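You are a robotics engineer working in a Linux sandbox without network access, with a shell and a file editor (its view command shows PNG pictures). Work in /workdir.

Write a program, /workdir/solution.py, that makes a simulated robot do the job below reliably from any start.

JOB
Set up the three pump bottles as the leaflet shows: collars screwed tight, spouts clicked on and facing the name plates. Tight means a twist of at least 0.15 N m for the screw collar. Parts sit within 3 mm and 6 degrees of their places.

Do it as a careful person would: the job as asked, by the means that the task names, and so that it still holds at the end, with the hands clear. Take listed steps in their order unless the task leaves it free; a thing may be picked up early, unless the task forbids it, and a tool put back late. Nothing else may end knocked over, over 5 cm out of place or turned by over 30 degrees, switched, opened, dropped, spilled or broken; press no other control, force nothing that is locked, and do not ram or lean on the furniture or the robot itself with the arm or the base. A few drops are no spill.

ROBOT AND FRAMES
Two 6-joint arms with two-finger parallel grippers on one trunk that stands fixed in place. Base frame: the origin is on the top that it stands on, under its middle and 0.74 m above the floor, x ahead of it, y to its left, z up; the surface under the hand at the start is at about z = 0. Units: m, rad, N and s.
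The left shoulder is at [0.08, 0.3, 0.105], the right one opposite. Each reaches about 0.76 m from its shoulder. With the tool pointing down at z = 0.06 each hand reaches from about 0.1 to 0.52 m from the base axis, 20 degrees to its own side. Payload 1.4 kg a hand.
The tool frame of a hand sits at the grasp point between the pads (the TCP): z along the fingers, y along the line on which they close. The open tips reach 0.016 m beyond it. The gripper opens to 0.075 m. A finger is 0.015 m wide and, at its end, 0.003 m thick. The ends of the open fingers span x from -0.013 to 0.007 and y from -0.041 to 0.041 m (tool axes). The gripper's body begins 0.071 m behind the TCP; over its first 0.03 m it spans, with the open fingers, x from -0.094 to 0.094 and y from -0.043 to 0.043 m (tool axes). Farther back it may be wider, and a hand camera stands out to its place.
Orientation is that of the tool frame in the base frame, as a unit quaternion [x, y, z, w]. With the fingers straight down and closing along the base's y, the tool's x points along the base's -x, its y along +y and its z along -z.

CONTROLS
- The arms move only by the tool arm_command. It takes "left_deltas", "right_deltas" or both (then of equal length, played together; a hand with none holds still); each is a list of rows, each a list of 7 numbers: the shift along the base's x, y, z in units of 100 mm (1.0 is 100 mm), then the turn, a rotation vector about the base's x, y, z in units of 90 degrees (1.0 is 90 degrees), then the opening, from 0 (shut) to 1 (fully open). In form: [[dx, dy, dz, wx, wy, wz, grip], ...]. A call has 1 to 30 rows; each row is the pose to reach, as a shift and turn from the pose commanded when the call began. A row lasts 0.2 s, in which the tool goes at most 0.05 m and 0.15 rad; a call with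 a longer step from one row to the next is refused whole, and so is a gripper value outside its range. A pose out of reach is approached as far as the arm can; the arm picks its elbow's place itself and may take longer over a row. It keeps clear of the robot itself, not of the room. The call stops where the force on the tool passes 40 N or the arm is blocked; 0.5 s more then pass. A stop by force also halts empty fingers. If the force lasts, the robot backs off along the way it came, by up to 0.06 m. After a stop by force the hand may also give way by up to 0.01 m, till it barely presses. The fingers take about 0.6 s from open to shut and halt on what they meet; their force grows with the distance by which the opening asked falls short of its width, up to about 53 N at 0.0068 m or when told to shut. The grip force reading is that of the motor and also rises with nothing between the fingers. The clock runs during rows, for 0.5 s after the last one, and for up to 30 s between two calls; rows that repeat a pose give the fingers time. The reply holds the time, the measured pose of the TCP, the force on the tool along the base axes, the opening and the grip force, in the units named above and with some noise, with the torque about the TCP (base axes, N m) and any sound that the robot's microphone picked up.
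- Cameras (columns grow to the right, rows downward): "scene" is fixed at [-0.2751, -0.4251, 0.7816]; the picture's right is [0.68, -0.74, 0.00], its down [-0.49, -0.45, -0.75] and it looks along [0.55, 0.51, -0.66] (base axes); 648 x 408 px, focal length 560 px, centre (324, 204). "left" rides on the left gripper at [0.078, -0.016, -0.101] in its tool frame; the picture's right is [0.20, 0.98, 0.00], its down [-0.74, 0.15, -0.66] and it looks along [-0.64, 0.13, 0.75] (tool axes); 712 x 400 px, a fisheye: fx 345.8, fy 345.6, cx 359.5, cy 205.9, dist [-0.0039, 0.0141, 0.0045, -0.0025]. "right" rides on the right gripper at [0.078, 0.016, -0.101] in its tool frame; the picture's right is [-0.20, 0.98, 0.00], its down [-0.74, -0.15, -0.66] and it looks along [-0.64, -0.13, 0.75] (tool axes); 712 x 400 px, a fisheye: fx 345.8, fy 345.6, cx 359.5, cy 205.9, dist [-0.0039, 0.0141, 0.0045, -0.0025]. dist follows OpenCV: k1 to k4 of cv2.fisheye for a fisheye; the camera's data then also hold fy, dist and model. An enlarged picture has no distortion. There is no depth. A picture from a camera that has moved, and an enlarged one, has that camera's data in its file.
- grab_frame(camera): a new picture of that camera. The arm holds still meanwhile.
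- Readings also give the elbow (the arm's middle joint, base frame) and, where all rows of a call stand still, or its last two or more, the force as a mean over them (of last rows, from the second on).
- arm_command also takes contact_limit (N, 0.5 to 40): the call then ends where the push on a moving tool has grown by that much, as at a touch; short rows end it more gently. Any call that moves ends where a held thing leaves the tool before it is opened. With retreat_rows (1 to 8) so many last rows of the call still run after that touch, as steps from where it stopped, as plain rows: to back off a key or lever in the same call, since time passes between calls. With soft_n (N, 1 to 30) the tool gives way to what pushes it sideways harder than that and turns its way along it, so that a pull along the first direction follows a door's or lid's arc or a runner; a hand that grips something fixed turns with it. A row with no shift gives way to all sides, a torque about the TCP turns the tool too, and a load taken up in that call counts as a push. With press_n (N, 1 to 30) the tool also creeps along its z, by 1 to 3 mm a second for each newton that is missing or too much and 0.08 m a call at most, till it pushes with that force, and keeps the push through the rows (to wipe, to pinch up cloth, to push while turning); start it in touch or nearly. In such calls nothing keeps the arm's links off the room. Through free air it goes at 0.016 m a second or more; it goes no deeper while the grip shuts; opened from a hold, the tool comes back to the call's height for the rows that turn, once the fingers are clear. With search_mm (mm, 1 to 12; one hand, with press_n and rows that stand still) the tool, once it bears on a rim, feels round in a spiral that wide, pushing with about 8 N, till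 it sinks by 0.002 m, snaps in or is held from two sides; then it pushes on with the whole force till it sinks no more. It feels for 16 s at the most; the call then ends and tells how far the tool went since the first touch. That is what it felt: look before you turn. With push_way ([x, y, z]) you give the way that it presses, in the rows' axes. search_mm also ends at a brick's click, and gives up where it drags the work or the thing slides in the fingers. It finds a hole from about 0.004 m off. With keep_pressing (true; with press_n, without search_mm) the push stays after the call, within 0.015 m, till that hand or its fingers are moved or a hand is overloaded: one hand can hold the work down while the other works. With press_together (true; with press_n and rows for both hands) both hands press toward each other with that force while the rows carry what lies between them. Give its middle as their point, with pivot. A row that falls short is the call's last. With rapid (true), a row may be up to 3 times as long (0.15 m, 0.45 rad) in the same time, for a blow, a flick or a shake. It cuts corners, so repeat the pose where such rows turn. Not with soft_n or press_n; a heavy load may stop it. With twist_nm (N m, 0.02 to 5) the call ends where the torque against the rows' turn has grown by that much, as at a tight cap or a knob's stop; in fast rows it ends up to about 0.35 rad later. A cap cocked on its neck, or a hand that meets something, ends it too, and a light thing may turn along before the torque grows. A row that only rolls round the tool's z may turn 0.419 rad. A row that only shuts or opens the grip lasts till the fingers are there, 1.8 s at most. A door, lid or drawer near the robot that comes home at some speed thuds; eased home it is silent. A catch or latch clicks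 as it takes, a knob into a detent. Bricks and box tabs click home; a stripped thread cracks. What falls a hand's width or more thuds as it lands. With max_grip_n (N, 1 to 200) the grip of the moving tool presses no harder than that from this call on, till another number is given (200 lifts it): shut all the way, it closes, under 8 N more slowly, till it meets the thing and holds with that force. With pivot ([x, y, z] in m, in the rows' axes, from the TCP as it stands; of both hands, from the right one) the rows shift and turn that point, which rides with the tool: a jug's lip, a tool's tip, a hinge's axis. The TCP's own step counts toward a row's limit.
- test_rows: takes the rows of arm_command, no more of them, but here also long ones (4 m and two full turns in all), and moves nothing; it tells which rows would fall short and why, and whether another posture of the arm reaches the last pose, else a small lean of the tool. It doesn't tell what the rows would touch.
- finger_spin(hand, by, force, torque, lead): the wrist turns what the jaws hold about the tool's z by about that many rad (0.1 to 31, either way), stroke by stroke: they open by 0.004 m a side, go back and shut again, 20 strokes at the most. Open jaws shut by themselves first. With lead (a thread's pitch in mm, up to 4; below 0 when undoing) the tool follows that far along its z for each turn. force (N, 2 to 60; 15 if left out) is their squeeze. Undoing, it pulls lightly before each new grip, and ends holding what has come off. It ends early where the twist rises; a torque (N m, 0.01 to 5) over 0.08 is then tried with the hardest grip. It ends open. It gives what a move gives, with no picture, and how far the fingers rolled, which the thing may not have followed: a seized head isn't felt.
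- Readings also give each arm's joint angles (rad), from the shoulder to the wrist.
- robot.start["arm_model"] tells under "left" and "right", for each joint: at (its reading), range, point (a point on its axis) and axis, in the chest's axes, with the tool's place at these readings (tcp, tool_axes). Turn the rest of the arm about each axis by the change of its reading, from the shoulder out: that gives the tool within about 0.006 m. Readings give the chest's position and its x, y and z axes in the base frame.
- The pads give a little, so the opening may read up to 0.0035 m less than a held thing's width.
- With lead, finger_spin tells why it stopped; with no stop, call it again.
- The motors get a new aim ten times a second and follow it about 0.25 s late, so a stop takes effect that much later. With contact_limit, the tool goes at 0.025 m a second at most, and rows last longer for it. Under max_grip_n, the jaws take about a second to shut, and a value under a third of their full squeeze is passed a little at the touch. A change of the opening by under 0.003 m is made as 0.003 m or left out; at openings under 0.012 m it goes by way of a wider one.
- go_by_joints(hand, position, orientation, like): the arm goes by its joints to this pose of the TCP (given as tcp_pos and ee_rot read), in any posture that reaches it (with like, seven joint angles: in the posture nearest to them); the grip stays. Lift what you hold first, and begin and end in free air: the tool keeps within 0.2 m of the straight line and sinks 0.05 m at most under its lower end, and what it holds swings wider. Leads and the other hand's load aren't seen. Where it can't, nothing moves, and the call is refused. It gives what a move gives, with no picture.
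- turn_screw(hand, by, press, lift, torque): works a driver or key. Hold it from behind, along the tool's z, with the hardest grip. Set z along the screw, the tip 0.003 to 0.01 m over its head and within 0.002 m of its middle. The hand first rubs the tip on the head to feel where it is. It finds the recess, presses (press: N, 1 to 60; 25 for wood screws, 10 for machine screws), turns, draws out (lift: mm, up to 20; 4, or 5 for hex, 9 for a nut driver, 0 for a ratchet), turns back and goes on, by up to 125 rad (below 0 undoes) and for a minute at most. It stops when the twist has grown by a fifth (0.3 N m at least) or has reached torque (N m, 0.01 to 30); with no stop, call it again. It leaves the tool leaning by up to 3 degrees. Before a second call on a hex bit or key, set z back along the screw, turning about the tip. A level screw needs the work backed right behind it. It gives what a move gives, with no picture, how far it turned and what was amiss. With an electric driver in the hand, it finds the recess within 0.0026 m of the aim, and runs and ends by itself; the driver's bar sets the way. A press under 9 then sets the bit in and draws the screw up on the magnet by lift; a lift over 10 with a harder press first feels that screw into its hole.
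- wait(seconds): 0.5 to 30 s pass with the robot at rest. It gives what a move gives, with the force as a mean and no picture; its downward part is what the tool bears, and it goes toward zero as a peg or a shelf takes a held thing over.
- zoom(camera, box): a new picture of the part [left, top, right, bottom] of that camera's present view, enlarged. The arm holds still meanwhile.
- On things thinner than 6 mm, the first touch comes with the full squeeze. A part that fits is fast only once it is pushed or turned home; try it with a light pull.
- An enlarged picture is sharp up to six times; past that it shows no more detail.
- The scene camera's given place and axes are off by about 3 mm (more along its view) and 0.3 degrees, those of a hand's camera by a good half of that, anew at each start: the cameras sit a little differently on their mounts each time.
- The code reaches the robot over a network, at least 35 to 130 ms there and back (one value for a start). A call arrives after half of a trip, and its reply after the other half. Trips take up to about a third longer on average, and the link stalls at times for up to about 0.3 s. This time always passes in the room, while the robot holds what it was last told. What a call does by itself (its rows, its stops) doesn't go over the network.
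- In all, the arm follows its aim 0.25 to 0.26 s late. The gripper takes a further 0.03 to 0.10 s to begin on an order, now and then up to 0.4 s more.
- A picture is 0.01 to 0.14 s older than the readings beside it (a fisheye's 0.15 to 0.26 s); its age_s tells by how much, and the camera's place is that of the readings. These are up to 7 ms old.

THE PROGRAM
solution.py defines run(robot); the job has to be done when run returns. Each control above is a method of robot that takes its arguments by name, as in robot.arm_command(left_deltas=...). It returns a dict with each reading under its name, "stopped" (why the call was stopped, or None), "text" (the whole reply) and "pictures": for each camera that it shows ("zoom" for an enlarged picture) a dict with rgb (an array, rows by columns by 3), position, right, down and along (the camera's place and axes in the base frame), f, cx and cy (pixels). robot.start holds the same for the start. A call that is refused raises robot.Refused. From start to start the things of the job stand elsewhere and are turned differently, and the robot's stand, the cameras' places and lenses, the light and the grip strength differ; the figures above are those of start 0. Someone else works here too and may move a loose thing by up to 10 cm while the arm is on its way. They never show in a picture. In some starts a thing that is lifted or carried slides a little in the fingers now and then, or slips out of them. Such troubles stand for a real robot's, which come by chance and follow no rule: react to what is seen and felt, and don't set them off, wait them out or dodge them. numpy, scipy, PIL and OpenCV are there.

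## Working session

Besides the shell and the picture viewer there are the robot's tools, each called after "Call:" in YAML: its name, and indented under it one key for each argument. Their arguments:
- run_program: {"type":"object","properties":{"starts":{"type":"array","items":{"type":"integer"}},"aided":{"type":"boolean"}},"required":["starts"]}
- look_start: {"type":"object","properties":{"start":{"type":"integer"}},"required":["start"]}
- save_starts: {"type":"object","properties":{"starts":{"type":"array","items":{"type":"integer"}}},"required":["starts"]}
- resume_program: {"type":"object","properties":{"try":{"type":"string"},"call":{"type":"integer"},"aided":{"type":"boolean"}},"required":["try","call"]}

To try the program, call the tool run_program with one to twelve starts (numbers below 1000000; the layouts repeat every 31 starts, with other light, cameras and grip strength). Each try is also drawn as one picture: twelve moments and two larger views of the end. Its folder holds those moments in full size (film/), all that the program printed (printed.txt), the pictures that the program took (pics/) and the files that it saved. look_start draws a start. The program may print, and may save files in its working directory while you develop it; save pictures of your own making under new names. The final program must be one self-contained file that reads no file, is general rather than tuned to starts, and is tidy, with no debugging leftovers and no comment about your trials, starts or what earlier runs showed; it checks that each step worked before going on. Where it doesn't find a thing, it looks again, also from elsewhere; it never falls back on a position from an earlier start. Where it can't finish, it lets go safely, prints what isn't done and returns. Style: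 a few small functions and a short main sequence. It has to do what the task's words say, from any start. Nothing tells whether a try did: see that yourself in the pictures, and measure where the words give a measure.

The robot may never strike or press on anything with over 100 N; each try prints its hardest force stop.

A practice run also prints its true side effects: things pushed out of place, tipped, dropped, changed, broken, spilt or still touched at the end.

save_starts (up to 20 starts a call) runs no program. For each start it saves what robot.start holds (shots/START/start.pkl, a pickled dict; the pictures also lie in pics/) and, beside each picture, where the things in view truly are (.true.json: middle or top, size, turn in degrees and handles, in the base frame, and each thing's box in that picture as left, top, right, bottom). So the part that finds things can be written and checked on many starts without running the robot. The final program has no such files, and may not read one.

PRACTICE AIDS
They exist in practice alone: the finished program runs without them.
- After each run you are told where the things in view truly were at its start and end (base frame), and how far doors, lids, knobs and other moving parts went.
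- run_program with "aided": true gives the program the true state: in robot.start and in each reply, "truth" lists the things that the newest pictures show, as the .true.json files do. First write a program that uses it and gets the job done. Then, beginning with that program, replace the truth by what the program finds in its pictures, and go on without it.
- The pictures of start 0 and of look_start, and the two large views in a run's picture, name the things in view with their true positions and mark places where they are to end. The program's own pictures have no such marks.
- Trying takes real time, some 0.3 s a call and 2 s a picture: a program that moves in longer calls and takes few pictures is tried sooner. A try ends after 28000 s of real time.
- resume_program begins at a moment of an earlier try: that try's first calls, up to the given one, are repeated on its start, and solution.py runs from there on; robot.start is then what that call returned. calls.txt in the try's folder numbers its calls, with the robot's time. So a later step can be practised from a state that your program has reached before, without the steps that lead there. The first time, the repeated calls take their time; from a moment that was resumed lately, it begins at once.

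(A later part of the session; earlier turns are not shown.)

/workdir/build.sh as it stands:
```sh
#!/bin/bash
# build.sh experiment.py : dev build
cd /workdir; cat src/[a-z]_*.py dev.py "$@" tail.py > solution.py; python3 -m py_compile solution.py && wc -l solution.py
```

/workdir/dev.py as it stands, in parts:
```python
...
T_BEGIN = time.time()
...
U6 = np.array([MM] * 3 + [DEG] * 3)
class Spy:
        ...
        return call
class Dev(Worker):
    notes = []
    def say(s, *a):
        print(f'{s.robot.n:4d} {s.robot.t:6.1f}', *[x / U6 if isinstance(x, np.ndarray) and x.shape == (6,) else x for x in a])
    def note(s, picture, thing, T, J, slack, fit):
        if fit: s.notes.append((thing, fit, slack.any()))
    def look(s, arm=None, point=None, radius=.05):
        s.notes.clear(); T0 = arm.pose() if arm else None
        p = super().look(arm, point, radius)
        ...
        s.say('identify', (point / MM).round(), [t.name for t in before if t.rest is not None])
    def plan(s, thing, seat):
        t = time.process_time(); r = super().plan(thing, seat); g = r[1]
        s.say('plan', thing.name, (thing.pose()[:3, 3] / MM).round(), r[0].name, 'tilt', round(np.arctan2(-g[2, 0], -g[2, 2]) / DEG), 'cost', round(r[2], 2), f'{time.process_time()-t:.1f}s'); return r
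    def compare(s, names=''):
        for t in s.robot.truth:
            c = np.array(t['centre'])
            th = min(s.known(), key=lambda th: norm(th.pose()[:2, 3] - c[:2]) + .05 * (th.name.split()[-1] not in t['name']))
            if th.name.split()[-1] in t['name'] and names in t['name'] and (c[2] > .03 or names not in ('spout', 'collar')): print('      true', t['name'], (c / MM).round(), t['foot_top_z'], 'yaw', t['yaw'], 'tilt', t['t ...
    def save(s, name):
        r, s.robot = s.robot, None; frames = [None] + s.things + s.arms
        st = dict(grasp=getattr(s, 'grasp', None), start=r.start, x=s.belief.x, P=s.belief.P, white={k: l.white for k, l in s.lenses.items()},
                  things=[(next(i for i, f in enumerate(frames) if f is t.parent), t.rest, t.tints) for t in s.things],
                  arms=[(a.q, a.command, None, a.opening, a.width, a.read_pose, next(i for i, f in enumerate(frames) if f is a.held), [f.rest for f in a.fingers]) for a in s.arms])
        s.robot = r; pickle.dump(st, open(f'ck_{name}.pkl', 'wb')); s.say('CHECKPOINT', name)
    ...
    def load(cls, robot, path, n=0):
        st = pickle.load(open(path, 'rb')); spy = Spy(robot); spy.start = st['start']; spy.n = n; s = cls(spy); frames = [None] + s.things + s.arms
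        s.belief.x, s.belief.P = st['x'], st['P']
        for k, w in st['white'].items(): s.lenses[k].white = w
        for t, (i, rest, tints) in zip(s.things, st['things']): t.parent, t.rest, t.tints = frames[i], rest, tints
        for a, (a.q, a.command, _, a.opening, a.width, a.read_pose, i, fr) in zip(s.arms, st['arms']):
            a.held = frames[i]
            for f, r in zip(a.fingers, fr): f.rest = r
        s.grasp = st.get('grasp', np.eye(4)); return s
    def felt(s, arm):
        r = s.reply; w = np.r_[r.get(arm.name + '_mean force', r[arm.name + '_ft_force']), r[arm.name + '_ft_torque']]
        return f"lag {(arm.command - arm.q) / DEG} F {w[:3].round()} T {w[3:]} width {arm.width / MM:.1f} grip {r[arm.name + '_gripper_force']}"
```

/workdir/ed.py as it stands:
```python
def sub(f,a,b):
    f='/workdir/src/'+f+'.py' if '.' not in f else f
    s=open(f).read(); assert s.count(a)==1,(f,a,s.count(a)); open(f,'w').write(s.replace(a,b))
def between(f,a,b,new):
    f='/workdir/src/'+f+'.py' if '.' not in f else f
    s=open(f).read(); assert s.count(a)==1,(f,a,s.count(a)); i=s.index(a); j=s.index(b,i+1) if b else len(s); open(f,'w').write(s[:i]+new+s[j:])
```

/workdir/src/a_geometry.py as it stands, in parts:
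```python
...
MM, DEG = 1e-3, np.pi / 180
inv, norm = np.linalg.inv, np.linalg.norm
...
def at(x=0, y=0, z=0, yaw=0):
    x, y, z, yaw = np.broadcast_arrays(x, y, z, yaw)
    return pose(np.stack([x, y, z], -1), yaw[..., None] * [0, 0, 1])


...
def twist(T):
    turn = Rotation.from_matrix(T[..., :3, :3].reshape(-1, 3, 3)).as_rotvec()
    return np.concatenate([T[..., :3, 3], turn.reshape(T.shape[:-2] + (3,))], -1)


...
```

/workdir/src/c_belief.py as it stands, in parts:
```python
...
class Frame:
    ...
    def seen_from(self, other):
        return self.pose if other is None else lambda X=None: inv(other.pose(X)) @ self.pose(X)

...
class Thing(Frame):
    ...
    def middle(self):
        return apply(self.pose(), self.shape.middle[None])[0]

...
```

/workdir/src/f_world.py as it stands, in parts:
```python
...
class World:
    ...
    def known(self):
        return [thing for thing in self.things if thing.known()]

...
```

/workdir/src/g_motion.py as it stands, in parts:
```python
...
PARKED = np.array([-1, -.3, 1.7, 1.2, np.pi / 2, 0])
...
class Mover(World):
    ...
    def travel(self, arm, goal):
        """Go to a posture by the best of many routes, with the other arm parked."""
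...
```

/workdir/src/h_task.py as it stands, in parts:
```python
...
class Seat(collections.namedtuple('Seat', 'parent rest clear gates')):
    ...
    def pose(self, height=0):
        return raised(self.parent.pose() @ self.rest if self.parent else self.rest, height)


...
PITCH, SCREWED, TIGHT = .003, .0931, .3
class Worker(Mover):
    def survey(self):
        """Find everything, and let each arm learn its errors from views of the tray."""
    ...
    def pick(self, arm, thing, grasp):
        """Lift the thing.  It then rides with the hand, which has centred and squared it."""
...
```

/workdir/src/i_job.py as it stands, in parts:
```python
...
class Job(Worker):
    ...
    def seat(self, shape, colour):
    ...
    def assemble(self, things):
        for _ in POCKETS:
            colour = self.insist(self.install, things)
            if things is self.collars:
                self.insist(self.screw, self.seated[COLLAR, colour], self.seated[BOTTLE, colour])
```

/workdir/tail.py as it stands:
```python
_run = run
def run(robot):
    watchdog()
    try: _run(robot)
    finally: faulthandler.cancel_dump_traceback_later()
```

```bash
cd /workdir && cat src/g_motion.py src/h_task.py src/i_job.py
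```

```text
# ---------------------------------------------------------------- moving without touching

PARKED = np.array([-1, -.3, 1.7, 1.2, np.pi / 2, 0])
BACK = .045


class Mover(World):
    snapped = False

    def take_in(self, reply):
        self.reply = reply
        self.snapped |= 'snap' in reply['text']
        for arm in self.arms:
            arm.read(reply)

    def jump(self, arm, q):
        """Go by the joints, which also makes the commanded pose known."""
        T = arm.fk(q)
        orientation = Rotation.from_matrix(T[:3, :3]).as_quat().tolist()
        self.take_in(self.robot.go_by_joints(hand=arm.name, position=T[:3, 3].tolist(), orientation=orientation))
        arm.command = q

    def unfold(self):
        """Both hands rise out of their start and open."""
        rows = np.c_[np.linspace(.125, 1, 8)[:, None] ** [1, 1, 1, 1, 2, 1] * [0, 0, 1.3, 0, -.4, 0], np.ones(8)].tolist()
        self.take_in(self.robot.arm_command(left_deltas=rows, right_deltas=rows))

    def send(self, arm, commands, **options):
        """Play joint commands, one to a row."""
        for part in np.array_split(commands, (len(commands) + 23) // 24):
            start, T = arm.fk(arm.command), arm.fk(part)
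            turns = twist(T @ inv(start))[:, 3:] / (90 * DEG)
            rows = np.c_[(T - start)[:, :3, 3] * 10, turns, np.full(len(part), arm.opening / OPEN)].tolist()
            self.take_in(self.robot.arm_command(**{arm.name + '_deltas': rows}, **options))
            arm.command = part[-1]
            if self.reply['stopped']:
                reason = self.reply['stopped']
                self.jump(arm, arm.q)
                raise Trouble(reason)
            if 'out of reach' in self.reply['text']:
                self.jump(arm, arm.q)

    def drive(self, arm, path, speed=.85, push=0):
        """Make the readings follow a closely spaced path.

        Pictures are older than their readings, so the last rows let the arm come to rest."""
        strides, commands = arm.strides(path), path + arm.lags(path) + arm.give(path, push)
        count = int(strides.sum() / speed) + 3
        pace = np.cumsum(np.minimum(np.arange(count) + 1, count - np.arange(count)).clip(0, 3))
        commands = np.vstack([arm.command, resampled(commands, strides, pace / pace[-1]).clip(*arm.range.T)])
        for _ in range(4):
            long = np.flatnonzero(arm.strides(commands) > .98)
            commands = np.insert(commands, long + 1, (commands[long] + commands[long + 1]) / 2, 0)
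        self.send(arm, np.vstack([commands[1:]] + [commands[-1]] * 3))

    def glide(self, arm, *poses, speed=.4, push=0):
        """Bring the tool truly along straight lines through the poses, the first of which is near."""
        tools = line(poses)
        path = arm.joints_for(tools)
        if arm.margin(path).min() < 0:
            raise Trouble('out of reach')
        path = arm.joints_for(tools, arm.lags(np.vstack([np.linspace(arm.q, path[0], 8), path]))[8:])
        self.drive(arm, np.vstack([np.linspace(arm.q, path[0], 8), path]), speed, push)

    def nudge(self, arm, step, rows=3):
        """Turn some joints a little, and leave the others stuck where they are."""
        way, give = np.sign(step), arm.give(arm.q)
        lag = way * (way * (arm.command - arm.q - give)).clip(FRICTION, 1.5 * FRICTION)
        goal = np.where(step, arm.q + step + lag + give, arm.command).clip(*arm.range.T)
        self.send(arm, arm.command + np.linspace(0, 1 + 2 / rows, rows + 3)[1:, None].clip(0, 1) * (goal - arm.command))

    def settle(self, arm, goal, tip, tolerance, hover=0):
        """Bring a frame that rides with the tool to an upright goal, or that high over it on the shoulder's arc.

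        Each joint that moves stops a little at random, so as few as will do are nudged.  True if none was."""
        for nudges in range(6):
            tools = arm.true_links(arm.q + 1e-5 * np.eye(7, 6, -1), arm.command - arm.q)[-1]
            errors = twist(inv(goal) @ tools @ tip)
            arc = (errors[2] - errors[0]) / (errors[2, 2] - errors[0, 2]) * [1, 1, 0, 1, 1, 1]
            errors = (errors - errors[:, 2:3] * arc - [0, 0, hover, 0, 0, 0]) / tolerance
            J = (errors[1:] - errors[0]).T / 1e-5 * np.array(list(itertools.product([0, 1], repeat=6)))[:, None]
            steps = -np.linalg.pinv(J) @ errors[0] * J.any(1)
            left = ((errors[0] + (J @ steps[..., None])[..., 0]) ** 2).sum(1) + ((J * SCATTER) ** 2).sum((1, 2))
            left += 2 * J.any((1, 2)) + (steps ** 2).sum(1) / (2 * DEG) ** 2
            best = np.where(arm.margin(arm.q + steps) > 0, left, np.inf).argmin()
            if best == 0:
                break
            self.nudge(arm, steps[best])
        return nudges == 0

    def sink(self, arm, depth):
        """Lower the tool with the shoulder alone, which keeps it on a known arc."""
        self.nudge(arm, -depth / arm.jacobian(arm.q)[2, 1] * np.eye(6)[1], 6)

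    def relax(self, arm):
        """Stop pressing on anything."""
        command = arm.q + arm.lags(arm.q[None])[0] + arm.give(arm.q)
        if norm(command - arm.command) > .5 * DEG:
            self.send(arm, np.linspace(arm.command, command, 5)[1:])

    def press(self, arm, push):
        """Push down with that force."""
        goal = arm.q + arm.give(arm.q, push)
        self.send(arm, arm.command + np.linspace(0, 1.5, 7)[1:, None].clip(0, 1) * (goal - arm.command))

    def grip(self, arm, opening, force=60):
        self.relax(arm)
        arm.opening = opening
        self.send(arm, arm.command[None], max_grip_n=force)

    def obstacles(self, arm, *without):
        limbs = self.arms[arm is self.arms[0]].balls(PARKED, OPEN)[:40]
        return self.solids(arm.held, *without) + [(pose(ball[:3]), ball[[3, 3, 3, 3]]) for ball in limbs]

    @staticmethod
    def crowding(arm, q, width, solids, room, load=()):
        """For each posture, how far things intrude on the room wanted around the arm, and the least gap."""
        balls = arm.balls(q, width, load)
        own, moving = balls[..., None, :7:2, :], balls[..., 5:, :]
        gap = np.minimum(gaps(moving, solids), moving[..., 2] - moving[..., 3])
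        to_own = norm(moving[..., 12:, None, :3] - own[..., :3], axis=-1) - own[..., 3]
        gap[..., 12:] = np.minimum(gap[..., 12:], to_own.min(-1) - moving[..., 12:, 3])
        size = moving[..., 3].clip(0, .02)
        return (np.maximum(1 - gap / (room + size), 0) ** 2).sum(-1), (gap - .2 * size).min(-1)

    def travel(self, arm, goal):
        """Go to a posture by the best of many routes, with the other arm parked."""
        other = self.arms[arm is self.arms[0]]
        if goal is not PARKED and norm(other.q - PARKED) > .2:
            self.travel(other, PARKED)
        load = [placed(arm.held.seen_from(arm)(), arm.held.shape.balls)] if arm.held else []
        solids, best = self.obstacles(arm), (np.inf, 0, None)
        lifts = np.array(list(itertools.product([0, .12, .3, .55], repeat=2)))[..., None] * [0, -1, 0, 0, 0, 0]
        for spread in 0, .15, .3, .3, .5, .5:
            vias = (np.array([arm.q, goal]) + lifts + self.rng.normal(0, spread, lifts.shape)).clip(*(arm.range + [.03, -.03]).T)
            routes = [np.array([arm.q, *pair, goal]) for pair in vias]
            lengths = np.array([norm(np.diff(route, axis=0) * [1.5, 1.5, 1.5, 1, 1, .7], axis=1) for route in routes])
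            paths = np.array([resampled(*both, np.linspace(0, 1, 91)) for both in zip(routes, lengths)])
            crowd, gap = self.crowding(arm, paths[:, 2::3], max(arm.width, arm.opening), solids, .018, load)
            costs = lengths.sum(1) * (1 + 2 * crowd.mean(1)) + 1000 * np.maximum(.003 - gap.min(1), 0)
            best = min(best, *zip(costs, gap.min(1), paths), key=lambda route: route[0])
            if best[1] > .003:
                break
        if best[1] < -.004:
            raise Trouble('no clear way')
        self.drive(arm, best[2])

    def view(self, arms, points):
        """Send one of the arms to where its camera sees the points best, and return that arm."""
        options = []
        for arm in arms:
            reach, swing, height, roll, tilt = self.rng.uniform([.1, -2, .16, -1.5, -.3], [.5, 2, .3, 1.5, .7], (3000, 5)).T
            q = arm.ik(at(*arm.points[0, :2], yaw=swing) @ at(reach, 0, height) @ pointing(roll, tilt))
            q, lens = q[arm.margin(q) > .1], self.lenses[arm.name]
            views = inv(arm.true_links(q, 0)[-1] @ arm.camera.rest)
            spots = apply(views, thinned(points, 200))
            worth = np.minimum(1, .35 / norm(spots, axis=-1)) ** 2 * (abs(lens.project(spots) - [356, 160]) < [290, 130]).all(-1)
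            ranked = np.argsort(-worth.sum(1))[:120]
            ranked = ranked[self.crowding(arm, q[ranked], OPEN, self.obstacles(arm), .02)[1] > .04]
            for k in ranked[:30]:
                lens.block(views[k], self.solids(), arm.balls(q[k], OPEN))
                options.append(((worth[k] * lens.sees(spots[k])).sum(), arm, q[k]))
        _, arm, q = max(options, key=lambda option: option[0])
        self.travel(arm, q)
        return arm

    def ease(self, arm, thing, tools, rise, least=0):
        """The cost of gripping or releasing the thing at each tool pose; infinite where the arm can't."""
        q = arm.joints_for(raised(tools[..., None, :, :], np.array([0, .2, .5, 1]) * max(rise, BACK)))
        margin, costs = arm.margin(q).min(-1), np.full(tools.shape[:-2], np.inf)
        good = margin > 3 * DEG
        if good.any():
            crowd, gap = self.crowding(arm, q[good], thing.shape.gape, self.obstacles(arm, thing), .006)
            tilt, reach = np.arccos(-tools[good, 2, 2].clip(-1, 1)), norm(tools[good, :2, 3] - arm.points[0, :2], axis=-1)
            costs[good] = np.where(gap.min(-1) > least, .3 * crowd.sum(-1) + 2 * tilt ** 2 + 4 * reach ** 2
                                   + 2 * np.maximum(1 - margin[good] / .25, 0) ** 2, np.inf)
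        return costs


# ---------------------------------------------------------------- handling parts

class Seat(collections.namedtuple('Seat', 'parent rest clear gates')):
    """Where a part belongs on its parent, and the height over that at which it is well clear.

    Each gate is the height of a rim that it has to pass, how deep it then sinks, and its play there."""

    def pose(self, height=0):
        return raised(self.parent.pose() @ self.rest if self.parent else self.rest, height)


TRIES = (0, 0), (0, 0), (1, 0), (-1, 0), (0, 1), (0, -1), (2, 0), (-2, 0), (1, 1), (-1, -1), (1, -1), (-1, 1)
PITCH, SCREWED, TIGHT = .003, .0931, .3


class Worker(Mover):
    def survey(self):
        """Find everything, and let each arm learn its errors from views of the tray."""
        self.discover(self.shoot())
        self.unfold()
        for arm in self.arms:
            self.jump(arm, PARKED)
        self.search(self.things[:3])
        for arm, thing in itertools.product(self.arms, (self.tray, self.rack)):
            self.look(self.view([arm], thing.halo()))
        self.search(self.things)

    def search(self, wanted):
        """Look from ever new places until none of these things is lost."""
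        unseen = []
        for _ in range(14):
            if all(thing.known() for thing in wanted):
                return
            if len(unseen) < 8:
                unseen = lattice(self.region(), .015, .01)
                bases = [(at(*arm.points[0]), np.array([.04, .04, .1, .04])) for arm in self.arms]
                unseen = unseen[gaps(np.c_[unseen, unseen[:, 2]], self.solids() + bases) > .005]
                picture = self.look()
            else:
                picture = self.look(self.view(self.arms, unseen))
            self.discover(picture)
            unseen = unseen[~self.covered(picture, unseen)]
        raise Trouble(f'found no {self.lost()[0].name}')

    def costs(self, thing, T, rise=0):
        """The cost of each arm's grasps of the thing if it stood at T."""
        return np.array([self.ease(arm, thing, T @ thing.shape.grasps, rise) for arm in self.arms])

    def choose(self, thing, here, there):
        """The least cost of a move between places with these costs, with its arm and grasp."""
        total = here + (there.min(-1, keepdims=True) if thing.shape.symmetric else there)
        total += .5 * np.array([norm(arm.q - PARKED) < .2 for arm in self.arms])[:, None, None]
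        k, *grasp = np.unravel_index(total.argmin(), total.shape)
        return total.min(), self.arms[k], thing.shape.grasps[tuple(grasp)]

    def ends(self, thing, seat):
        return self.costs(thing, thing.pose() @ thing.shape.lean, thing.shape.rise), self.costs(thing, seat.pose(), seat.clear)

    def plan(self, thing, seat):
        return self.choose(thing, *self.ends(thing, seat))

    def spare_seats(self, thing):
        """Some free places where the thing could stand: a plate in the rack, the rest on the table."""
        if thing.shape is PLATE:
            seats = [Seat(self.rack, slot, .025, [(.01, .006, .001)]) for slot in RACK_SLOTS]
            return [seat for seat in seats if all(norm(plate.middle() - seat.pose()[:3, 3]) > .04 for plate in self.plates if plate is not thing)]
        spots = lattice(self.tray.pose()[:2, 3] + [[-.2, -.25], [.12, .25]], .02, .02)
        spots = self.rng.permutation(spots[gaps(np.c_[spots, np.full(len(spots), .06)], self.solids(thing)) > 0])
        return [Seat(None, at(x, y, 0, self.rng.uniform(0, 2 * np.pi)), .02, []) for x, y, _ in spots[:100]]

    def stopover(self, thing, seat):
        """A place where the thing can be taken up anew, in a way that suits the seat."""
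        here, there = self.ends(thing, seat)

        def cost(spare):
            put, taken = self.costs(thing, spare.pose()), self.costs(thing, spare.pose() @ thing.shape.lean)
            return self.choose(thing, here, put)[0] + self.choose(thing, taken, there)[0]
        return min(self.spare_seats(thing), key=cost)

    def inspect(self, arm, thing):
        """Measure the thing with the arm's camera; it is lost if it isn't there."""
        picture = self.look(arm)
        if not picture.found[thing] and not self.measure(picture, thing, doubt(8, 1, 1, 10)):
            thing.lose()
            raise Trouble(f'the {thing.name} is not where it was')

    def approach(self, arm, thing, grasp):
        """Bring the open fingers around the thing."""
        arm.opening = thing.shape.gape
        self.travel(arm, arm.joints_for(raised(thing.pose() @ grasp, BACK)))
        self.inspect(arm, thing)
        self.look(arm, thing.middle(), .07)
        self.glide(arm, arm.pose(), raised(thing.pose() @ grasp, .7 * BACK), thing.pose() @ grasp, speed=.25)

    def clasp(self, arm, thing, grasp, force):
        """Centre the fingers on the thing and shut them."""
        shape = thing.shape
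        for _ in range(3):
            self.inspect(arm, thing)
            if self.settle(arm, thing.pose() @ shape.centre, inv(grasp) @ shape.centre, doubt(.8, .7, 1, 1.5)):
                break
        self.grip(arm, 0, force)
        if abs(arm.width - shape.width + .001) > .004:
            raise Trouble(f'no hold on the {thing.name}')

    def pick(self, arm, thing, grasp):
        """Lift the thing.  It then rides with the hand, which has centred and squared it."""
        shape = thing.shape
        self.approach(arm, thing, shape.lean @ grasp)
        self.clasp(arm, thing, shape.lean @ grasp, shape.force)
        arm.held, thing.rest = thing, thing.rest @ shape.lean
        thing.attach(arm, doubt(1, .5, 1, 2))
        square = shape.centre @ at(yaw=np.arctan2(-grasp[0, 1], grasp[1, 1]))
        self.belief.pin(lambda X: inv(square) @ grasp @ thing.seen_from(arm)(X) @ square,
                        np.array([1, .3 * MM, 1, .4 * DEG, 1, .5 * DEG if shape is BOTTLE else 1]))
        self.look(arm, thing.middle(), .06)
        self.glide(arm, arm.pose(), raised(arm.pose(), shape.rise), speed=.3)

    def check_hold(self, arm, jolt=doubt(.3, .3, 2, .5)):
        """Measure how the held thing sits in the fingers."""
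        thing = arm.held
        thing.loosen(jolt)
        picture = self.look(arm, thing.middle(), .07)
        if not picture.found[thing] and not self.measure(picture, thing, doubt(4, 4, 8, 5)):
            raise Trouble(f'the {thing.name} has slipped')

    def aim(self, arm, seat, height):
        """The tool pose that holds the thing at that height over its seat."""
        return seat.pose(height) @ inv(arm.held.seen_from(arm)())

    def height(self, arm, seat):
        return (inv(seat.pose()) @ arm.held.pose())[2, 3]

    def carry(self, arm, seat):
        """Take the held thing over its seat, turned as suits the arm best.  Returns the seat so turned."""
        thing = arm.held
        self.check_hold(arm)
        costs = self.ease(arm, thing, seat.pose() @ thing.shape.turns @ inv(thing.seen_from(arm)()), seat.clear, -.003)
        if np.isinf(costs.min()):
            raise Trouble('out of reach')
        seat = seat._replace(rest=seat.rest @ thing.shape.turns[costs.argmin()])
        self.travel(arm, arm.joints_for(self.aim(arm, seat, seat.clear)))
        self.look(arm)
        self.check_hold(arm)
        return seat

    def line_up(self, arm, seat, rim, tolerance, offset):
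        """Hold the thing just over the rim.  The offset is along the tool's tilt and across it."""
        self.glide(arm, arm.pose(), self.aim(arm, seat, rim + .006), speed=.2)
        shift = pose(apply(at(yaw=heading(arm.pose())), np.array([[*offset, 0]]))[0])
        self.look(None, seat.pose(rim)[:3, 3], .06)
        for _ in range(3):
            self.check_hold(arm, doubt(.05, .05, .2, .1))
            if self.settle(arm, shift @ seat.pose(rim), arm.held.seen_from(arm)(), tolerance, .004):
                break

    def enter(self, arm, seat, rim, depth, play):
        """Let the held thing sink that deep past the rim, trying all around if it is blocked."""
        tolerance = doubt(play / MM / 3, 1.5, 1, 5 if arm.held.shape in (PUMP, COLLAR) else 1)
        for offset in np.array(TRIES) * play:
            self.line_up(arm, seat, rim, tolerance, offset)
            for _ in range(2):
                if self.height(arm, seat) > rim - .7 * depth:
                    self.sink(arm, self.height(arm, seat) - rim + depth)
            self.check_hold(arm)
            if self.height(arm, seat) < rim - depth / 2:
                return
        raise Trouble(f'the {arm.held.name} does not go in')

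    def lower(self, arm, seat):
        """Let the held thing down on its seat."""
        for _ in range(6):
            height = self.height(arm, seat)
            if height < .002:
                return
            self.glide(arm, arm.pose(), self.aim(arm, seat, max(height - .04, 0)), speed=.2)
            self.check_hold(arm, doubt(.3, .3, 1, .5))
        raise Trouble(f'the {arm.held.name} does not go down')

    def click(self, arm):
        for push in range(10, 40, 5):
            if not self.snapped:
                self.press(arm, push)
        if not self.snapped:
            raise Trouble('the spout does not click on')

    def release(self, arm, seat):
        thing, arm.held = arm.held, None
        self.grip(arm, thing.shape.gape - .003)
        thing.put(seat.parent, seat.rest, doubt(1, .7, .5, 2))
        self.back_off(arm)
        self.inspect(arm, thing)

    def back_off(self, arm):
        self.glide(arm, arm.pose(), raised(arm.pose(), BACK))

    def move(self, thing, seat):
        """Take the thing to the seat."""
        if thing.parent not in self.arms:
            cost, arm, grasp = self.plan(thing, seat)
            if np.isinf(cost):
                raise Trouble(f'the {thing.name} is out of reach')
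            self.pick(arm, thing, grasp)
        arm, self.snapped = thing.parent, False
        seat = self.carry(arm, seat)
        for gate in seat.gates:
            self.enter(arm, seat, *gate)
        if thing.shape is SPOUT and seat.parent:
            self.click(arm)
        else:
            self.lower(arm, seat)
        self.release(arm, seat)

    def longest_stroke(self, collar):
        """The arm that can turn the collar farthest in one go, and its grasps in clockwise order."""
        circles = COLLAR.centre @ pointing(np.arange(270, -270, -10) * DEG, TILTS[4:9, None]) @ at(z=-.008)
        strokes = [(arm, run[2:-1]) for arm in self.arms for circle in circles
                   for run in np.split(circle, np.flatnonzero(np.isinf(self.ease(arm, collar, collar.pose() @ circle, 0))))]
        return max(strokes, key=lambda stroke: len(stroke[1]))

    def stroke(self, arm, collar, grasps, force, step):
        """Turn the collar by steps of so many grasps until it is tight, and swing back.  Returns the twist felt."""
        self.clasp(arm, collar, grasps[0], force)
        drops = PITCH * np.arange(len(grasps)) / 36
        tools = raised(collar.pose() @ grasps, -drops)
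        for k in range(0, len(grasps) - 1, step):
            self.glide(arm, *tools[k:k + step + 1], speed=.9, push=2)
            torque = ((arm.command - arm.q - FRICTION) * STIFFNESS)[5]
            if torque > TIGHT:
                break
        self.grip(arm, COLLAR.gape)
        collar.rest = at(z=max(collar.rest[2, 3] - drops[-1], SCREWED))
        collar.loosen(doubt(.2, .7))
        self.glide(arm, *collar.pose() @ grasps[:k + step + 1][::-1], speed=.9)
        self.inspect(arm, collar)
        return torque

    def screw(self, collar, bottle):
        """Run the collar down in a light grip, then tighten it.  The pads slip before harm is done."""
        def gap():
            return collar.seen_from(bottle)()[2, 3] - SCREWED
        collar.put(bottle, at(z=SCREWED + gap()), doubt(.3, .7, .3))
        arm, grasps = self.longest_stroke(collar)
        if len(grasps) < 4:
            raise Trouble('the collar is out of reach')
        self.approach(arm, collar, grasps[0])
        for _ in range(130 // len(grasps)):
            if gap() > .0006:
                self.stroke(arm, collar, grasps, 12, len(grasps))
        for force in 30, 35, 42, 50, 60:
            if gap() < .0015 and self.stroke(arm, collar, grasps, force, 2) > TIGHT:
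                return self.back_off(arm)
        raise Trouble('the collar does not get tight')


# ---------------------------------------------------------------- the job

class Job(Worker):
    def __init__(self, robot):
        super().__init__(robot)
        self.seated = {}

    def seat(self, shape, colour):
        y = POCKETS[colour] * MM
        if shape is BOTTLE:
            return Seat(self.tray, at(.014, y, .008), .041, [(.0257, .008, .002)])
        if shape is PLATE:
            return Seat(self.tray, at(-.037, y, .024), .025, [(.0097, .006, .001)])
        if shape is PUMP:
            return Seat(self.seated[BOTTLE, colour], at(z=.016), .103, [(.088, .012, .004)])
        pump = self.seated[PUMP, colour]
        if shape is COLLAR:
            return Seat(pump, at(z=.083), .056, [(.026, .008, .003), (.007, .006, .001)])
        return Seat(pump, at(z=.114, yaw=heading(self.tray.seen_from(pump)()) + np.pi), .025, [(.01, .008, .001)])

    def open_pairs(self, things):
        """Each of the things that isn't seated, with the colour of each free seat that it may take."""
        shape = things[0].shape
        pairs = zip(self.by_colour(things), POCKETS) if shape in (BOTTLE, PLATE) else itertools.product(things, POCKETS)
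        return [(thing, colour) for thing, colour in pairs
                if thing not in self.seated.values() and (shape, colour) not in self.seated]

    def install(self, things):
        """Seat the one of the things that is easiest to seat, and return the colour of its seat."""
        self.search(self.things)
        shape = things[0].shape

        def cost(pair):
            return -1 if pair[0].parent in self.arms else self.plan(pair[0], self.seat(shape, pair[1]))[0]
        thing, colour = min(self.open_pairs(things), key=cost)
        if np.isinf(cost((thing, colour))):
            self.move(thing, self.stopover(thing, self.seat(shape, colour)))
        self.move(thing, self.seat(shape, colour))
        self.seated[shape, colour] = thing
        return colour

    def recover(self):
        """Get the hands into free air after trouble."""
        for arm in self.arms:
            thing = arm.held
            if thing and arm.width < thing.shape.width - .005:
                thing.lose()
                arm.held = None
            if arm.held:
                self.relax(arm)
                self.glide(arm, arm.pose(), raised(arm.pose(), thing.shape.rise), speed=.3)
            elif norm(arm.q - PARKED) > .2:
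                self.grip(arm, min(max(arm.opening, arm.width + .012), OPEN))
                self.back_off(arm)

    def insist(self, step, *arguments):
        for attempts_left in range(4, -1, -1):
            try:
                return step(*arguments)
            except Trouble as trouble:
                print('Trouble:', trouble)
                if not attempts_left:
                    raise
                self.recover()

    def assemble(self, things):
        for _ in POCKETS:
            colour = self.insist(self.install, things)
            if things is self.collars:
                self.insist(self.screw, self.seated[COLLAR, colour], self.seated[BOTTLE, colour])
```

```bash
cd /workdir && cat t_fake.py lib.py ed.py mont.py x8.py x9.py; ls runs
```

```text
# offline: fake robot with ideal motion, truth-filled world; tests planner only
from lib import *
class Fake:
    Refused=RuntimeError
    def __init__(s,st): s.start=st; s.t=0; s.T={h:pose(st[h+'_tcp_pos'],Rotation.from_quat(st[h+'_ee_rot']).as_rotvec()) for h in('left','right')}; s.w={'left':.075,'right':.075}
    def rep(s):
        r={'stopped':None,'text':''}
        for h,T in s.T.items(): r.update({h+'_tcp_pos':T[:3,3],h+'_ee_rot':Rotation.from_matrix(T[:3,:3]).as_quat(),h+'_grip_width':s.w[h]})
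        return r
    def go_by_joints(s,hand,position,orientation): s.T[hand]=pose(position,Rotation.from_quat(orientation).as_rotvec()); return s.rep()
    def arm_command(s,**k):
        for h in s.T:
            rows=k.get(h+'_deltas')
            if rows is None: continue
            T0=prev=s.T[h]; s.t+=.2*len(rows)+.5
            for r in np.array(rows):
                T=pose(turn=r[3:6]*np.pi/2)@T0; T[:3,3]=T0[:3,3]+r[:3]/10; d=twist(inv(prev)@T); prev=T
                assert norm(d[:3])<=.05 and norm(d[3:])<=.15,d
            s.T[h]=T; s.w[h]=r[6]*.075
        return s.rep()
def world(s,cls=None):
    st=start(s); W=(cls or Job)(Fake(st)); W.identify=lambda *a:0
    W.robot.grab_frame=lambda camera:{'pictures':st['pictures']}
    f=f'/tmp/fix{s}.pkl'
    if not os.path.exists(f):
        p=W.shoot(); res=[]
        for th in W.things[:3]:
            reg=W.tray.pose()[:2,3]+[[.12,-.15],[.26,.15]] if th is W.leaflet else W.region()
            c=W.candidates(p,th.shape,reg); print(s,th.name,[(round(a,2),(T[:2,3]/MM).round()) for a,T in c[:2]])
            th.put(None,c[0][1] if c else None,ON_TABLE); res.append(th.rest)
        pickle.dump(res,open(f,'wb'))
    for th,T in zip(W.things,pickle.load(open(f,'rb'))): th.put(None,T,ON_TABLE)
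    if s==13: W.tray.put(None,at(.339,-.352),ON_TABLE); W.leaflet.rest=at(.52,-.352)
    tr=truth(s); pu=sorted([t['centre'] for t in tr if t['name']=='white pump'])
    if len(pu)==3:
        pu=np.array(pu); yaw=np.arctan2(*(pu[2]-pu[0])[1::-1]); W.rack.put(None,at(*pu[1,:2],0,yaw)@at(0,-.0424),ON_TABLE)
    for key,ths in(('bottle',W.bottles),('collar',W.collars),('spout',W.spouts)):
        for th,t in zip(ths,[t for t in tr if key in t['name']]):
            T=at(*t['centre'][:2],0,(t['yaw']-90)*DEG); th.put(None,T@at(-.0145) if key=='spout' else T,ON_TABLE)
            if key=='bottle': th.tints=[TINTS[t['name'].split()[0]]]
    return W
if __name__=='__main__':
  for s in map(int,sys.argv[1:]):
    W=world(s); W.unfold(); [W.jump(a,PARKED) for a in W.arms]; t0=time.time(); out=[]
    for p,c in zip(W.plates,('cream','blue','red')): p.tints=[TINTS[c]]
    for ths in (W.bottles,W.pumps,W.collars,W.spouts,W.plates):
        sh=ths[0].shape
        for _ in range(3):
            P=[p for p in W.open_pairs(ths) if p[0].known()]
            if not P: th,col=W.open_pairs(ths)[0]; out.append('?')
            else:
                th,col=min(P,key=lambda p:W.plan(p[0],W.seat(sh,p[1]))[0]); seat=W.seat(sh,col)
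                c,a,g=W.plan(th,seat)
                if np.isinf(c):
                    so=W.stopover(th,seat); c,a,g=W.plan(th,so); out.append(f"[{a.name[0].upper()}{round(np.arctan2(-g[2,0],-g[2,2])/DEG)}:{c:.1f}]"); th.put(so.parent,so.rest,LOOSE); c,a,g=W.plan(th,seat)
                out.append(f"{th.name[0]}{a.name[0].upper()}{round(np.arctan2(-g[2,0],-g[2,2])/DEG)}:{c:.1f}")
            seat=W.seat(sh,col); th.put(seat.parent,seat.rest,LOOSE); W.seated[sh,col]=th
            if sh is COLLAR: a,g=W.longest_stroke(th); out.append(f'({a.name[0]}{len(g)})')
    print(s,*out,f'{time.time()-t0:.0f}s',flush=True)
import pickle,sys,time,json,glob,os
from mont import mont
PARTS=os.environ.get('PARTS','a_geometry b_shapes c_belief d_vision e_arm f_world g_motion h_task i_job').split()
for n in PARTS: exec(compile(open(f'/workdir/src/{n}.py').read(),f'/workdir/src/{n}.py','exec'))
np.set_printoptions(precision=2,suppress=True,linewidth=170)
def start(s): return pickle.load(open(f'/workdir/shots/{s}/start.pkl','rb'))
def truth(s):
    th={}
    for f in sorted(glob.glob(f'/workdir/shots/{s}/pics/*.true.json')):
        for t in json.load(open(f))['things']: th[(t['name'],tuple(t['centre']))]=t
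    return list(th.values())
def dots(I,uv,col=(0,255,0),scale=1):
    for u in (uv+.5)*scale-.5: cv2.circle(I,tuple(int(x) for x in (u*8).round().clip(-1e5,1e5)),7,col,-1,cv2.LINE_AA,3)
def sub(f,a,b):
    f='/workdir/src/'+f+'.py' if '.' not in f else f
    s=open(f).read(); assert s.count(a)==1,(f,a,s.count(a)); open(f,'w').write(s.replace(a,b))
def between(f,a,b,new):
    f='/workdir/src/'+f+'.py' if '.' not in f else f
    s=open(f).read(); assert s.count(a)==1,(f,a,s.count(a)); i=s.index(a); j=s.index(b,i+1) if b else len(s); open(f,'w').write(s[:i]+new+s[j:])
import sys, cv2, numpy as np
def mont(files,out,cols=2,scale=1.0,label=True):
    ims=[cv2.imread(f) if isinstance(f,str) else f for f in files]
    ims=[cv2.resize(i,None,fx=scale,fy=scale,interpolation=cv2.INTER_AREA if scale<1 else cv2.INTER_CUBIC) for i in ims]
    h=max(i.shape[0] for i in ims); w=max(i.shape[1] for i in ims)
    rows=(len(ims)+cols-1)//cols
    M=np.zeros((rows*h,cols*w,3),np.uint8)
    for k,i in enumerate(ims):
        i=i.copy()
        if label and isinstance(files[k],str): cv2.putText(i,'/'.join(files[k].split('/')[-3:]).replace('/pics','').replace('.png',''),(3,14),0,0.45,(0,255,255),1)
        M[k//cols*h:k//cols*h+i.shape[0],k%cols*w:k%cols*w+i.shape[1]]=i
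    cv2.imwrite(out,M)
if __name__=='__main__':
    mont(sys.argv[4:],sys.argv[1],int(sys.argv[2]),float(sys.argv[3]))
def run(robot):
    w = Dev.load(robot, '/workdir/runs/018_start7/ck_s4.pkl', 359)
    try:
        c = next(c for c in w.collars if c.parent is not None); p = c.parent; b = p.parent; arm = w.arms[1]
        w.glide(arm, arm.pose(), arm.pose() @ at(z=-BACK))
        c.put(b, at(z=.0931), doubt(.2, .2, .2, 0)); p.put(b, at(z=.016), doubt(.4, .2, .3, 0)); w.look(arm); w.look(arm, c.middle(), .05)
        seat = Seat(p, at(z=.114, yaw=heading(inv(p.pose()) @ w.tray.pose()) + np.pi), .010)
        s = min(w.spouts, key=lambda c: w.plan(c, seat)[2])
        arm, grasp, cost = w.plan(s, seat)
        w.pick(arm, s, grasp); seat = w.carry(arm, seat); w.compare('spout')
        w.line_up(arm, seat, doubt(.3, 1, 1, 1.5)); w.compare('spout'); w.save('spout_over')
        for k in range(3):
            w.sink(arm, .005); w.say('sunk', w.error(arm, seat, 0), w.felt(arm)); w.check_hold(arm); w.say('seen', w.error(arm, seat, 0)); w.compare('spout')
        w.save('spout_on')
        q = arm.q
        for push in (4, 8, 12, 16, 20, 24, 28):
            goal = arm.q + arm.give(arm.q, push) + FRICTION * np.sign(arm.give(arm.q, push) - arm.give(arm.q)) * 0
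            w.send(arm, arm.command + np.linspace(0, 1.5, 7)[1:, None].clip(0, 1) * (goal - arm.command))
            w.say('push', push, w.error(arm, seat, 0), w.felt(arm)); w.check_hold(arm); w.say('seen', w.error(arm, seat, 0)); w.compare('spout')
        w.release(arm, seat, doubt(.5, 3, 2, 5)); w.look(arm, s.middle(), .05); w.say('sits', twist(inv(seat.pose()) @ s.pose())); w.compare('spout'); w.compare('pump')
    except Exception:
        traceback.print_exc(file=sys.stdout)
def run(robot):
    w = Dev(Spy(robot)); w.unfold(); arm = w.arms[1]; w.jump(arm, arm.ik(at(.4, -.3, .2) @ pointing(0, 40 * DEG)))
    for tilt in (0, 20, 35, 40, 47):
        for y in (-.316, -.28, -.35):
            xs = np.arange(.36, .18, -.006)[:30]
            T = at(xs, y, .052) @ pointing(0, tilt * DEG) @ at(z=-.01)
            S = arm.fk(arm.command)
            rows = np.c_[(T - S)[:, :3, 3] * 10, twist(T @ inv(S))[:, 3:] / (90 * DEG), np.ones(len(T))].tolist()
            r = robot.test_rows(right_deltas=rows)
            q = arm.ik(T); gap = w.crowding(arm, q.clip(*arm.range.T), .05, [], .006)[1]
            print(tilt, y, 'my limit row', np.argmax(gap < 0) + 1, 'x', xs[np.argmax(gap < 0)].round(3), 'margin row', np.argmax(arm.margin(q) < 0) + 1, r['text'][:260].replace('\n', ' '))
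001_start0
003_start1
003_start7
004_start5
004_start7
005_start7
006_start12
006_start7
007_start12
007_start7
008_start38
008_start43
009_start13
009_start2
010_start2
010_start7
011_start7
012_start7
013_start7
014_start2
014_start7
015_start7
016_start7
017_start7
018_start7
019_start7
020_start7
021_start7
```

```bash
cd /workdir && python3 - <<'E'
from ed import *
sub('dev.py','class Dev(Worker):','class Dev(Job):')
between('dev.py','    def plan(s, thing, seat):','    def compare(', '''    def pick(s, arm, thing, g):
        s.say('PICK', thing.name, (thing.pose()[:3, 3] / MM).round(), arm.name, 'tilt', round(np.arccos(-g[2, 2].clip(-1, 1)) / DEG), 'cpu', round(time.process_time()))
        super().pick(arm, thing, g)
    def clasp(s, arm, thing, grasp, force):
        try: super().clasp(arm, thing, grasp, force)
        finally: s.say('  clasp', twist(inv(thing.pose() @ grasp) @ arm.pose()), f'w {arm.width / MM:.1f}')
    def line_up(s, arm, seat, rim, tolerance, offset):
        super().line_up(arm, seat, rim, tolerance, offset); s.say('  lined', offset / MM, twist(inv(seat.pose(rim)) @ arm.held.pose())); s.truly(arm.held)
    def enter(s, arm, seat, rim, depth, play):
        try: super().enter(arm, seat, rim, depth, play)
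        finally: s.say('  entered', twist(inv(seat.pose(rim)) @ arm.held.pose()), s.felt(arm))
    def lower(s, arm, seat):
        try: super().lower(arm, seat)
        finally: s.say('  lowered', twist(inv(seat.pose()) @ arm.held.pose()), s.felt(arm))
    def press(s, arm, push):
        super().press(arm, push); s.say('  press', push, s.felt(arm))
    def release(s, arm, seat):
        thing = arm.held
        try: super().release(arm, seat)
        finally:
            if thing.known(): s.say('  SITS', thing.name, twist(inv(seat.pose()) @ thing.pose())); s.truly(thing)
    def stroke(s, arm, collar, grasps, force, step):
        t = super().stroke(arm, collar, grasps, force, step)
        s.say('  stroke', arm.name, len(grasps), force, f'torque {t:.2f}', twist(at(z=-SCREWED) @ collar.seen_from(collar.parent)())); s.truly(collar); return t
    def truly(s, th):
        c = th.middle()
        ts = [t for t in s.robot.truth if th.name.split()[-1] in t['name']]
        if ts:
            t = min(ts, key=lambda t: norm(np.array(t['centre']) - c))
            print('            true', t['name'], (np.array(t['centre']) / MM).round(), t['foot_top_z'], 'yaw', t['yaw'], 'tilt', t['tilt'], '| est', twist(th.pose()) / U6)
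    def insist(s, step, *a):
        s.say('STEP', step.__name__); r = super().insist(step, *a); s.save(str(s.robot.n)); return r
    def recover(s):
        traceback.print_exc(limit=-3, file=sys.stdout); super().recover()
''')
sub('dev.py',"st = dict(grasp=getattr(s, 'grasp', None),","st = dict(seated={(next(i for i, t in enumerate(s.things) if t.shape is k[0]), k[1]): s.things.index(v) for k, v in s.seated.items()},")
sub('dev.py',"s.grasp = st.get('grasp', np.eye(4)); return s","s.seated = {(s.things[i].shape, c): s.things[v] for (i, c), v in st['seated'].items()}; return s")
sub('dev.py',"""        return f"lag {(arm.command - arm.q) / DEG} F {w[:3].round()} T {w[3:]} width {arm.width / MM:.1f} grip {r[arm.name + '_gripper_force']}\"""","""        return f"lag {((arm.command - arm.q) / DEG).round(1)} F {w[:3].round()} w {arm.width / MM:.1f}\"""")
E
cat > x10.py <<'E'
def run(robot):
    w = Dev(Spy(robot))
    try:
        w.survey(); w.save('survey')
        for things in w.bottles, w.pumps, w.collars, w.spouts, w.plates:
            w.assemble(things)
        for arm in w.arms: w.travel(arm, PARKED)
    except Exception:
        traceback.print_exc(file=sys.stdout)
    w.say('END', 'cpu', time.process_time(), 'real', time.time() - T_BEGIN)
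E
./build.sh x10.py
```

```text
1457 solution.py
```

Call:
run_program:
  starts: [7,2]
  aided: true

```text
start 7: the program ran to its end; ended at 640 s after 378 calls; force stops 0; side effects: none; picture: runs/022_start7/film.png
truly, at the start (base frame, m): blue square bottle middle [0.175, -0.174, 0.052], turned 12.0 degrees; white pump middle [0.42, 0.214, 0.072], turned 93.0 degrees; blue name plate middle [0.361, 0.139, 0.024], turned -87.0 degrees; cream square bottle middle [0.451, -0.023, 0.052], turned 163.0 degrees; white pump middle [0.358, 0.211, 0.072], turned 93.0 degrees; cream name plate middle [0.299, 0.136, 0.024], turned -87.0 degrees; red square bottle middle [0.289, -0.33, 0.052], turned 94.0 degrees; white pump middle [0.296, 0.208, 0.072], turned 93.0 degrees; red name plate middle [0.423, 0.142, 0.024], turned -87.0 degrees; screw collar middle [0.131, -0.015, 0.008], turned 103.0 degrees; pump spout middle [0.158, 0.184, 0.011], turned 120.0 degrees; screw collar middle [0.127, 0.062, 0.008], turned -85.0 degrees; pump spout middle [0.235, -0.08, 0.011], turned 124.0 degrees; screw collar middle [0.487, 0.118, 0.008], turned -75.0 degrees; pump spout middle [0.352, -0.238, 0.011], turned 23.0 degrees; medium hair roller middle [0.363, 0.311, 0.031], turned 90.0 degrees
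truly, at the end (base frame, m): blue square bottle middle [0.366, 0.02, 0.06], turned -74.0 degrees; white pump middle [0.224, -0.024, 0.086], turned -20.0 degrees; blue name plate middle [0.362, 0.139, 0.024], turned -87.0 degrees; cream square bottle middle [0.295, -0.002, 0.06], turned 107.0 degrees; white pump middle [0.294, -0.003, 0.086], turned -55.0 degrees; cream name plate middle [0.3, 0.136, 0.024], turned -87.0 degrees; red square bottle middle [0.223, -0.023, 0.06], turned 106.0 degrees; white pump middle [0.367, 0.02, 0.086], turned 10.0 degrees; red name plate middle [0.424, 0.141, 0.024], turned -87.0 degrees; screw collar middle [0.131, -0.015, 0.008], turned 103.0 degrees; pump spout middle [0.158, 0.184, 0.011], turned 120.0 degrees; screw collar middle [0.366, 0.02, 0.109], turned -161.0 degrees; pump spout middle [0.161, 0.006, 0.011], turned 175.0 degrees; screw collar middle [0.487, 0.118, 0.008], turned -75.0 degrees; pump spout middle [0.352, -0.238, 0.011], turned 23.0 degrees; bottle caddy middle [0.29, 0.012, 0.017], turned -164.0 degrees
lution.py", line 1268, in screw
    raise Trouble('the collar does not get tight')
<run_path>.Trouble: the collar does not get tight
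 377   look l w [ 0.5 -0.2 -0.1  0.1  0.1 -0. ] tr43? fi88 fi88 tr24? ra78 bo17? bo7? pu22? pu8! pu5? co76 co23! na75 na96 na60
Trouble: the collar is not where it was
Traceback (most recent call last):
  File "solution.py", line 1261, in screw
    self.approach(arm, collar, grasps[0])
    ~~~~~~~~~~~~~^^^^^^^^^^^^^^^^^^^^^^^^
  File "solution.py", line 1106, in approach
    self.inspect(arm, thing)
    ~~~~~~~~~~~~^^^^^^^^^^^^
  File "solution.py", line 1100, in inspect
    raise Trouble(f'the {thing.name} is not where it was')
<run_path>.Trouble: the collar is not where it was
Traceback (most recent call last):
  File "solution.py", line 1329, in insist
    return step(*arguments)
  File "solution.py", line 1261, in screw
    self.approach(arm, collar, grasps[0])
    ~~~~~~~~~~~~~^^^^^^^^^^^^^^^^^^^^^^^^
  File "solution.py", line 1106, in approach
    self.inspect(arm, thing)
    ~~~~~~~~~~~~^^^^^^^^^^^^
  File "solution.py", line 1100, in inspect
    raise Trouble(f'the {thing.name} is not where it was')
<run_path>.Trouble: the collar is not where it was

During handling of the above exception, another exception occurred:

Traceback (most recent call last):
  File "solution.py", line 1448, in run
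    w.assemble(things)
    ~~~~~~~~~~^^^^^^^^
  File "solution.py", line 1340, in assemble
    self.insist(self.screw, self.seated[COLLAR, colour], self.seated[BOTTLE, colour])
    ~~~~~~~~~~~^^^^^^^^^^^^^^^^^^^^^^^^^^^^^^^^^^^^^^^^^^^^^^^^^^^^^^^^^^^^^^^^^^^^^^
  File "solution.py", line 1416, in insist
    s.say('STEP', step.__name__); r = super().insist(step, *a); s.save(str(s.robot.n)); return r
                                      ~~~~~~~~~~~~~~^^^^^^^^^^
  File "solution.py", line 1334, in insist
    self.recover()
    ~~~~~~~~~~~~^^
  File "solution.py", line 1418, in recover
    traceback.print_exc(limit=-3, file=sys.stdout); super().recover()
                                                    ~~~~~~~~~~~~~~~^^
  File "solution.py", line 1324, in recover
    self.back_off(arm)
    ~~~~~~~~~~~~~^^^^^
  File "solution.py", line 1210, in back_off
    self.glide(arm, arm.pose(), raised(arm.pose(), BACK))
    ~~~~~~~~~~^^^^^^^^^^^^^^^^^^^^^^^^^^^^^^^^^^^^^^^^^^^
  File "solution.py", line 897, in glide
    raise Trouble('out of reach')
<run_path>.Trouble: out of reach
 378  639.5 END cpu 119.946706374 real 899.7954390048981

start 2: the program ran to its end; ended at 835 s after 452 calls; force stops 0; side effects: none; picture: runs/022_start2/film.png
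truly, at the start (base frame, m): blue square bottle middle [0.101, -0.109, 0.052], turned -127.0 degrees; white pump middle [0.468, 0.215, 0.072], turned 91.0 degrees; blue name plate middle [0.407, 0.142, 0.024], turned -89.0 degrees; cream square bottle middle [0.457, -0.285, 0.052], turned -145.0 degrees; white pump middle [0.406, 0.214, 0.072], turned 91.0 degrees; cream name plate middle [0.345, 0.141, 0.024], turned -89.0 degrees; red square bottle middle [0.326, -0.197, 0.052], turned -2.0 degrees; white pump middle [0.344, 0.213, 0.072], turned 91.0 degrees; red name plate middle [0.469, 0.143, 0.024], turned -89.0 degrees; screw collar middle [0.171, -0.062, 0.008], turned 71.0 degrees; pump spout middle [0.185, 0.169, 0.011], turned 122.0 degrees; screw collar middle [0.465, 0.062, 0.008], turned 137.0 degrees; pump spout middle [0.486, -0.014, 0.011], turned 165.0 degrees; screw collar middle [0.269, 0.132, 0.008], turned 31.0 degrees; pump spout middle [0.496, -0.101, 0.011], turned -46.0 degrees; medium hair roller middle [0.363, 0.311, 0.031], turned 90.0 degrees
truly, at the end (base frame, m): blue square bottle middle [0.374, 0.027, 0.06], turned 117.0 degrees; blue name plate middle [0.408, 0.142, 0.024], turned -90.0 degrees; cream square bottle middle [0.307, -0.008, 0.06], turned -152.0 degrees; white pump middle [0.306, -0.01, 0.086], turned -14.0 degrees; cream name plate middle [0.346, 0.141, 0.024], turned -90.0 degrees; white pump middle [0.374, 0.027, 0.086], turned 6.0 degrees; red name plate middle [0.47, 0.142, 0.024], turned -90.0 degrees; screw collar middle [0.171, -0.062, 0.008], turned 71.0 degrees; pump spout middle [0.185, 0.169, 0.011], turned 122.0 degrees; screw collar middle [0.465, 0.062, 0.008], turned 137.0 degrees; pump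 spout middle [0.486, -0.014, 0.011], turned 165.0 degrees; screw collar middle [0.374, 0.027, 0.109], turned -11.0 degrees; pump spout middle [0.496, -0.101, 0.011], turned -46.0 degrees; bottle caddy middle [0.301, 0.004, 0.017], turned -153.0 degrees; drying rack middle [0.408, 0.171, 0.049], turned 90.0 degrees; orange bath cup middle [0.125, -0.525, 0.017], turned 90.0 degrees
ok l w [-0.   0.1  0.   0.  -0.   0. ] tr52? fi88 fi89 tr8? ra78 bo21? bo12? bo11? pu9! pu15! co69 sp78 sp100 na96 na97
 436   look l w [ 0.2 -0.2 -0.1  0.   0.  -0. ] tr54? fi88 fi91 tr0? ra84 bo17? bo7? bo8? pu11! pu8! co73 sp72 sp98 na98 na97
 438   look l w [-0.2  0.1 -0.  -0.   0.   0. ] tr54? fi87 fi92 tr5? ra76 bo23? bo7? bo0? pu8! pu18! co68 sp86 sp98 na96 na97
 439  806.6   clasp [ 0.06  0.13  0.47 -0.76 -0.44 -1.38] w 30.4
 450   look l w [ 0.   0.  -0.7  0.1 -0.   0. ] tr50? fi87 fi80 tr5? ra82 bo15? bo13? bo31? pu14! pu18! co21! sp90 sp100 na96 na97
Trouble: the collar is not where it was
Traceback (most recent call last):
  File "solution.py", line 1407, in stroke
    t = super().stroke(arm, collar, grasps, force, step)
  File "solution.py", line 1250, in stroke
    self.inspect(arm, collar)
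    ~~~~~~~~~~~~^^^^^^^^^^^^^
  File "solution.py", line 1100, in inspect
    raise Trouble(f'the {thing.name} is not where it was')
<run_path>.Trouble: the collar is not where it was
Traceback (most recent call last):
  File "solution.py", line 1448, in run
    w.assemble(things)
    ~~~~~~~~~~^^^^^^^^
  File "solution.py", line 1340, in assemble
    self.insist(self.screw, self.seated[COLLAR, colour], self.seated[BOTTLE, colour])
    ~~~~~~~~~~~^^^^^^^^^^^^^^^^^^^^^^^^^^^^^^^^^^^^^^^^^^^^^^^^^^^^^^^^^^^^^^^^^^^^^^
  File "solution.py", line 1416, in insist
    s.say('STEP', step.__name__); r = super().insist(step, *a); s.save(str(s.robot.n)); return r
                                      ~~~~~~~~~~~~~~^^^^^^^^^^
  File "solution.py", line 1329, in insist
    return step(*arguments)
  File "solution.py", line 1257, in screw
    collar.put(bottle, at(z=SCREWED + gap()), doubt(.3, .7, .3))
                                      ~~~^^
  File "solution.py", line 1256, in gap
    return collar.seen_from(bottle)()[2, 3] - SCREWED
           ~~~~~~~~~~~~~~~~~~~~~~~~^^
  File "solution.py", line 304, in <lambda>
    return self.pose if other is None else lambda X=None: inv(other.pose(X)) @ self.pose(X)
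                                                                               ~~~~~~~~~^^^
  File "solution.py", line 300, in pose
    T = self.rest @ self.pivot @ moved((self.belief.x if X is None else X)[..., self.block]) @ inv(self.pivot)
        ~~~~~~~~~~^~~~~~~~~~~~
ValueError: matmul: Input operand 0 does not have enough dimensions (has 0, gufunc core with signature (n?,k),(k,m?)->(n?,m?) requires 1)
 452  835.2 END cpu 160.693950185 real 1135.007414340973
```

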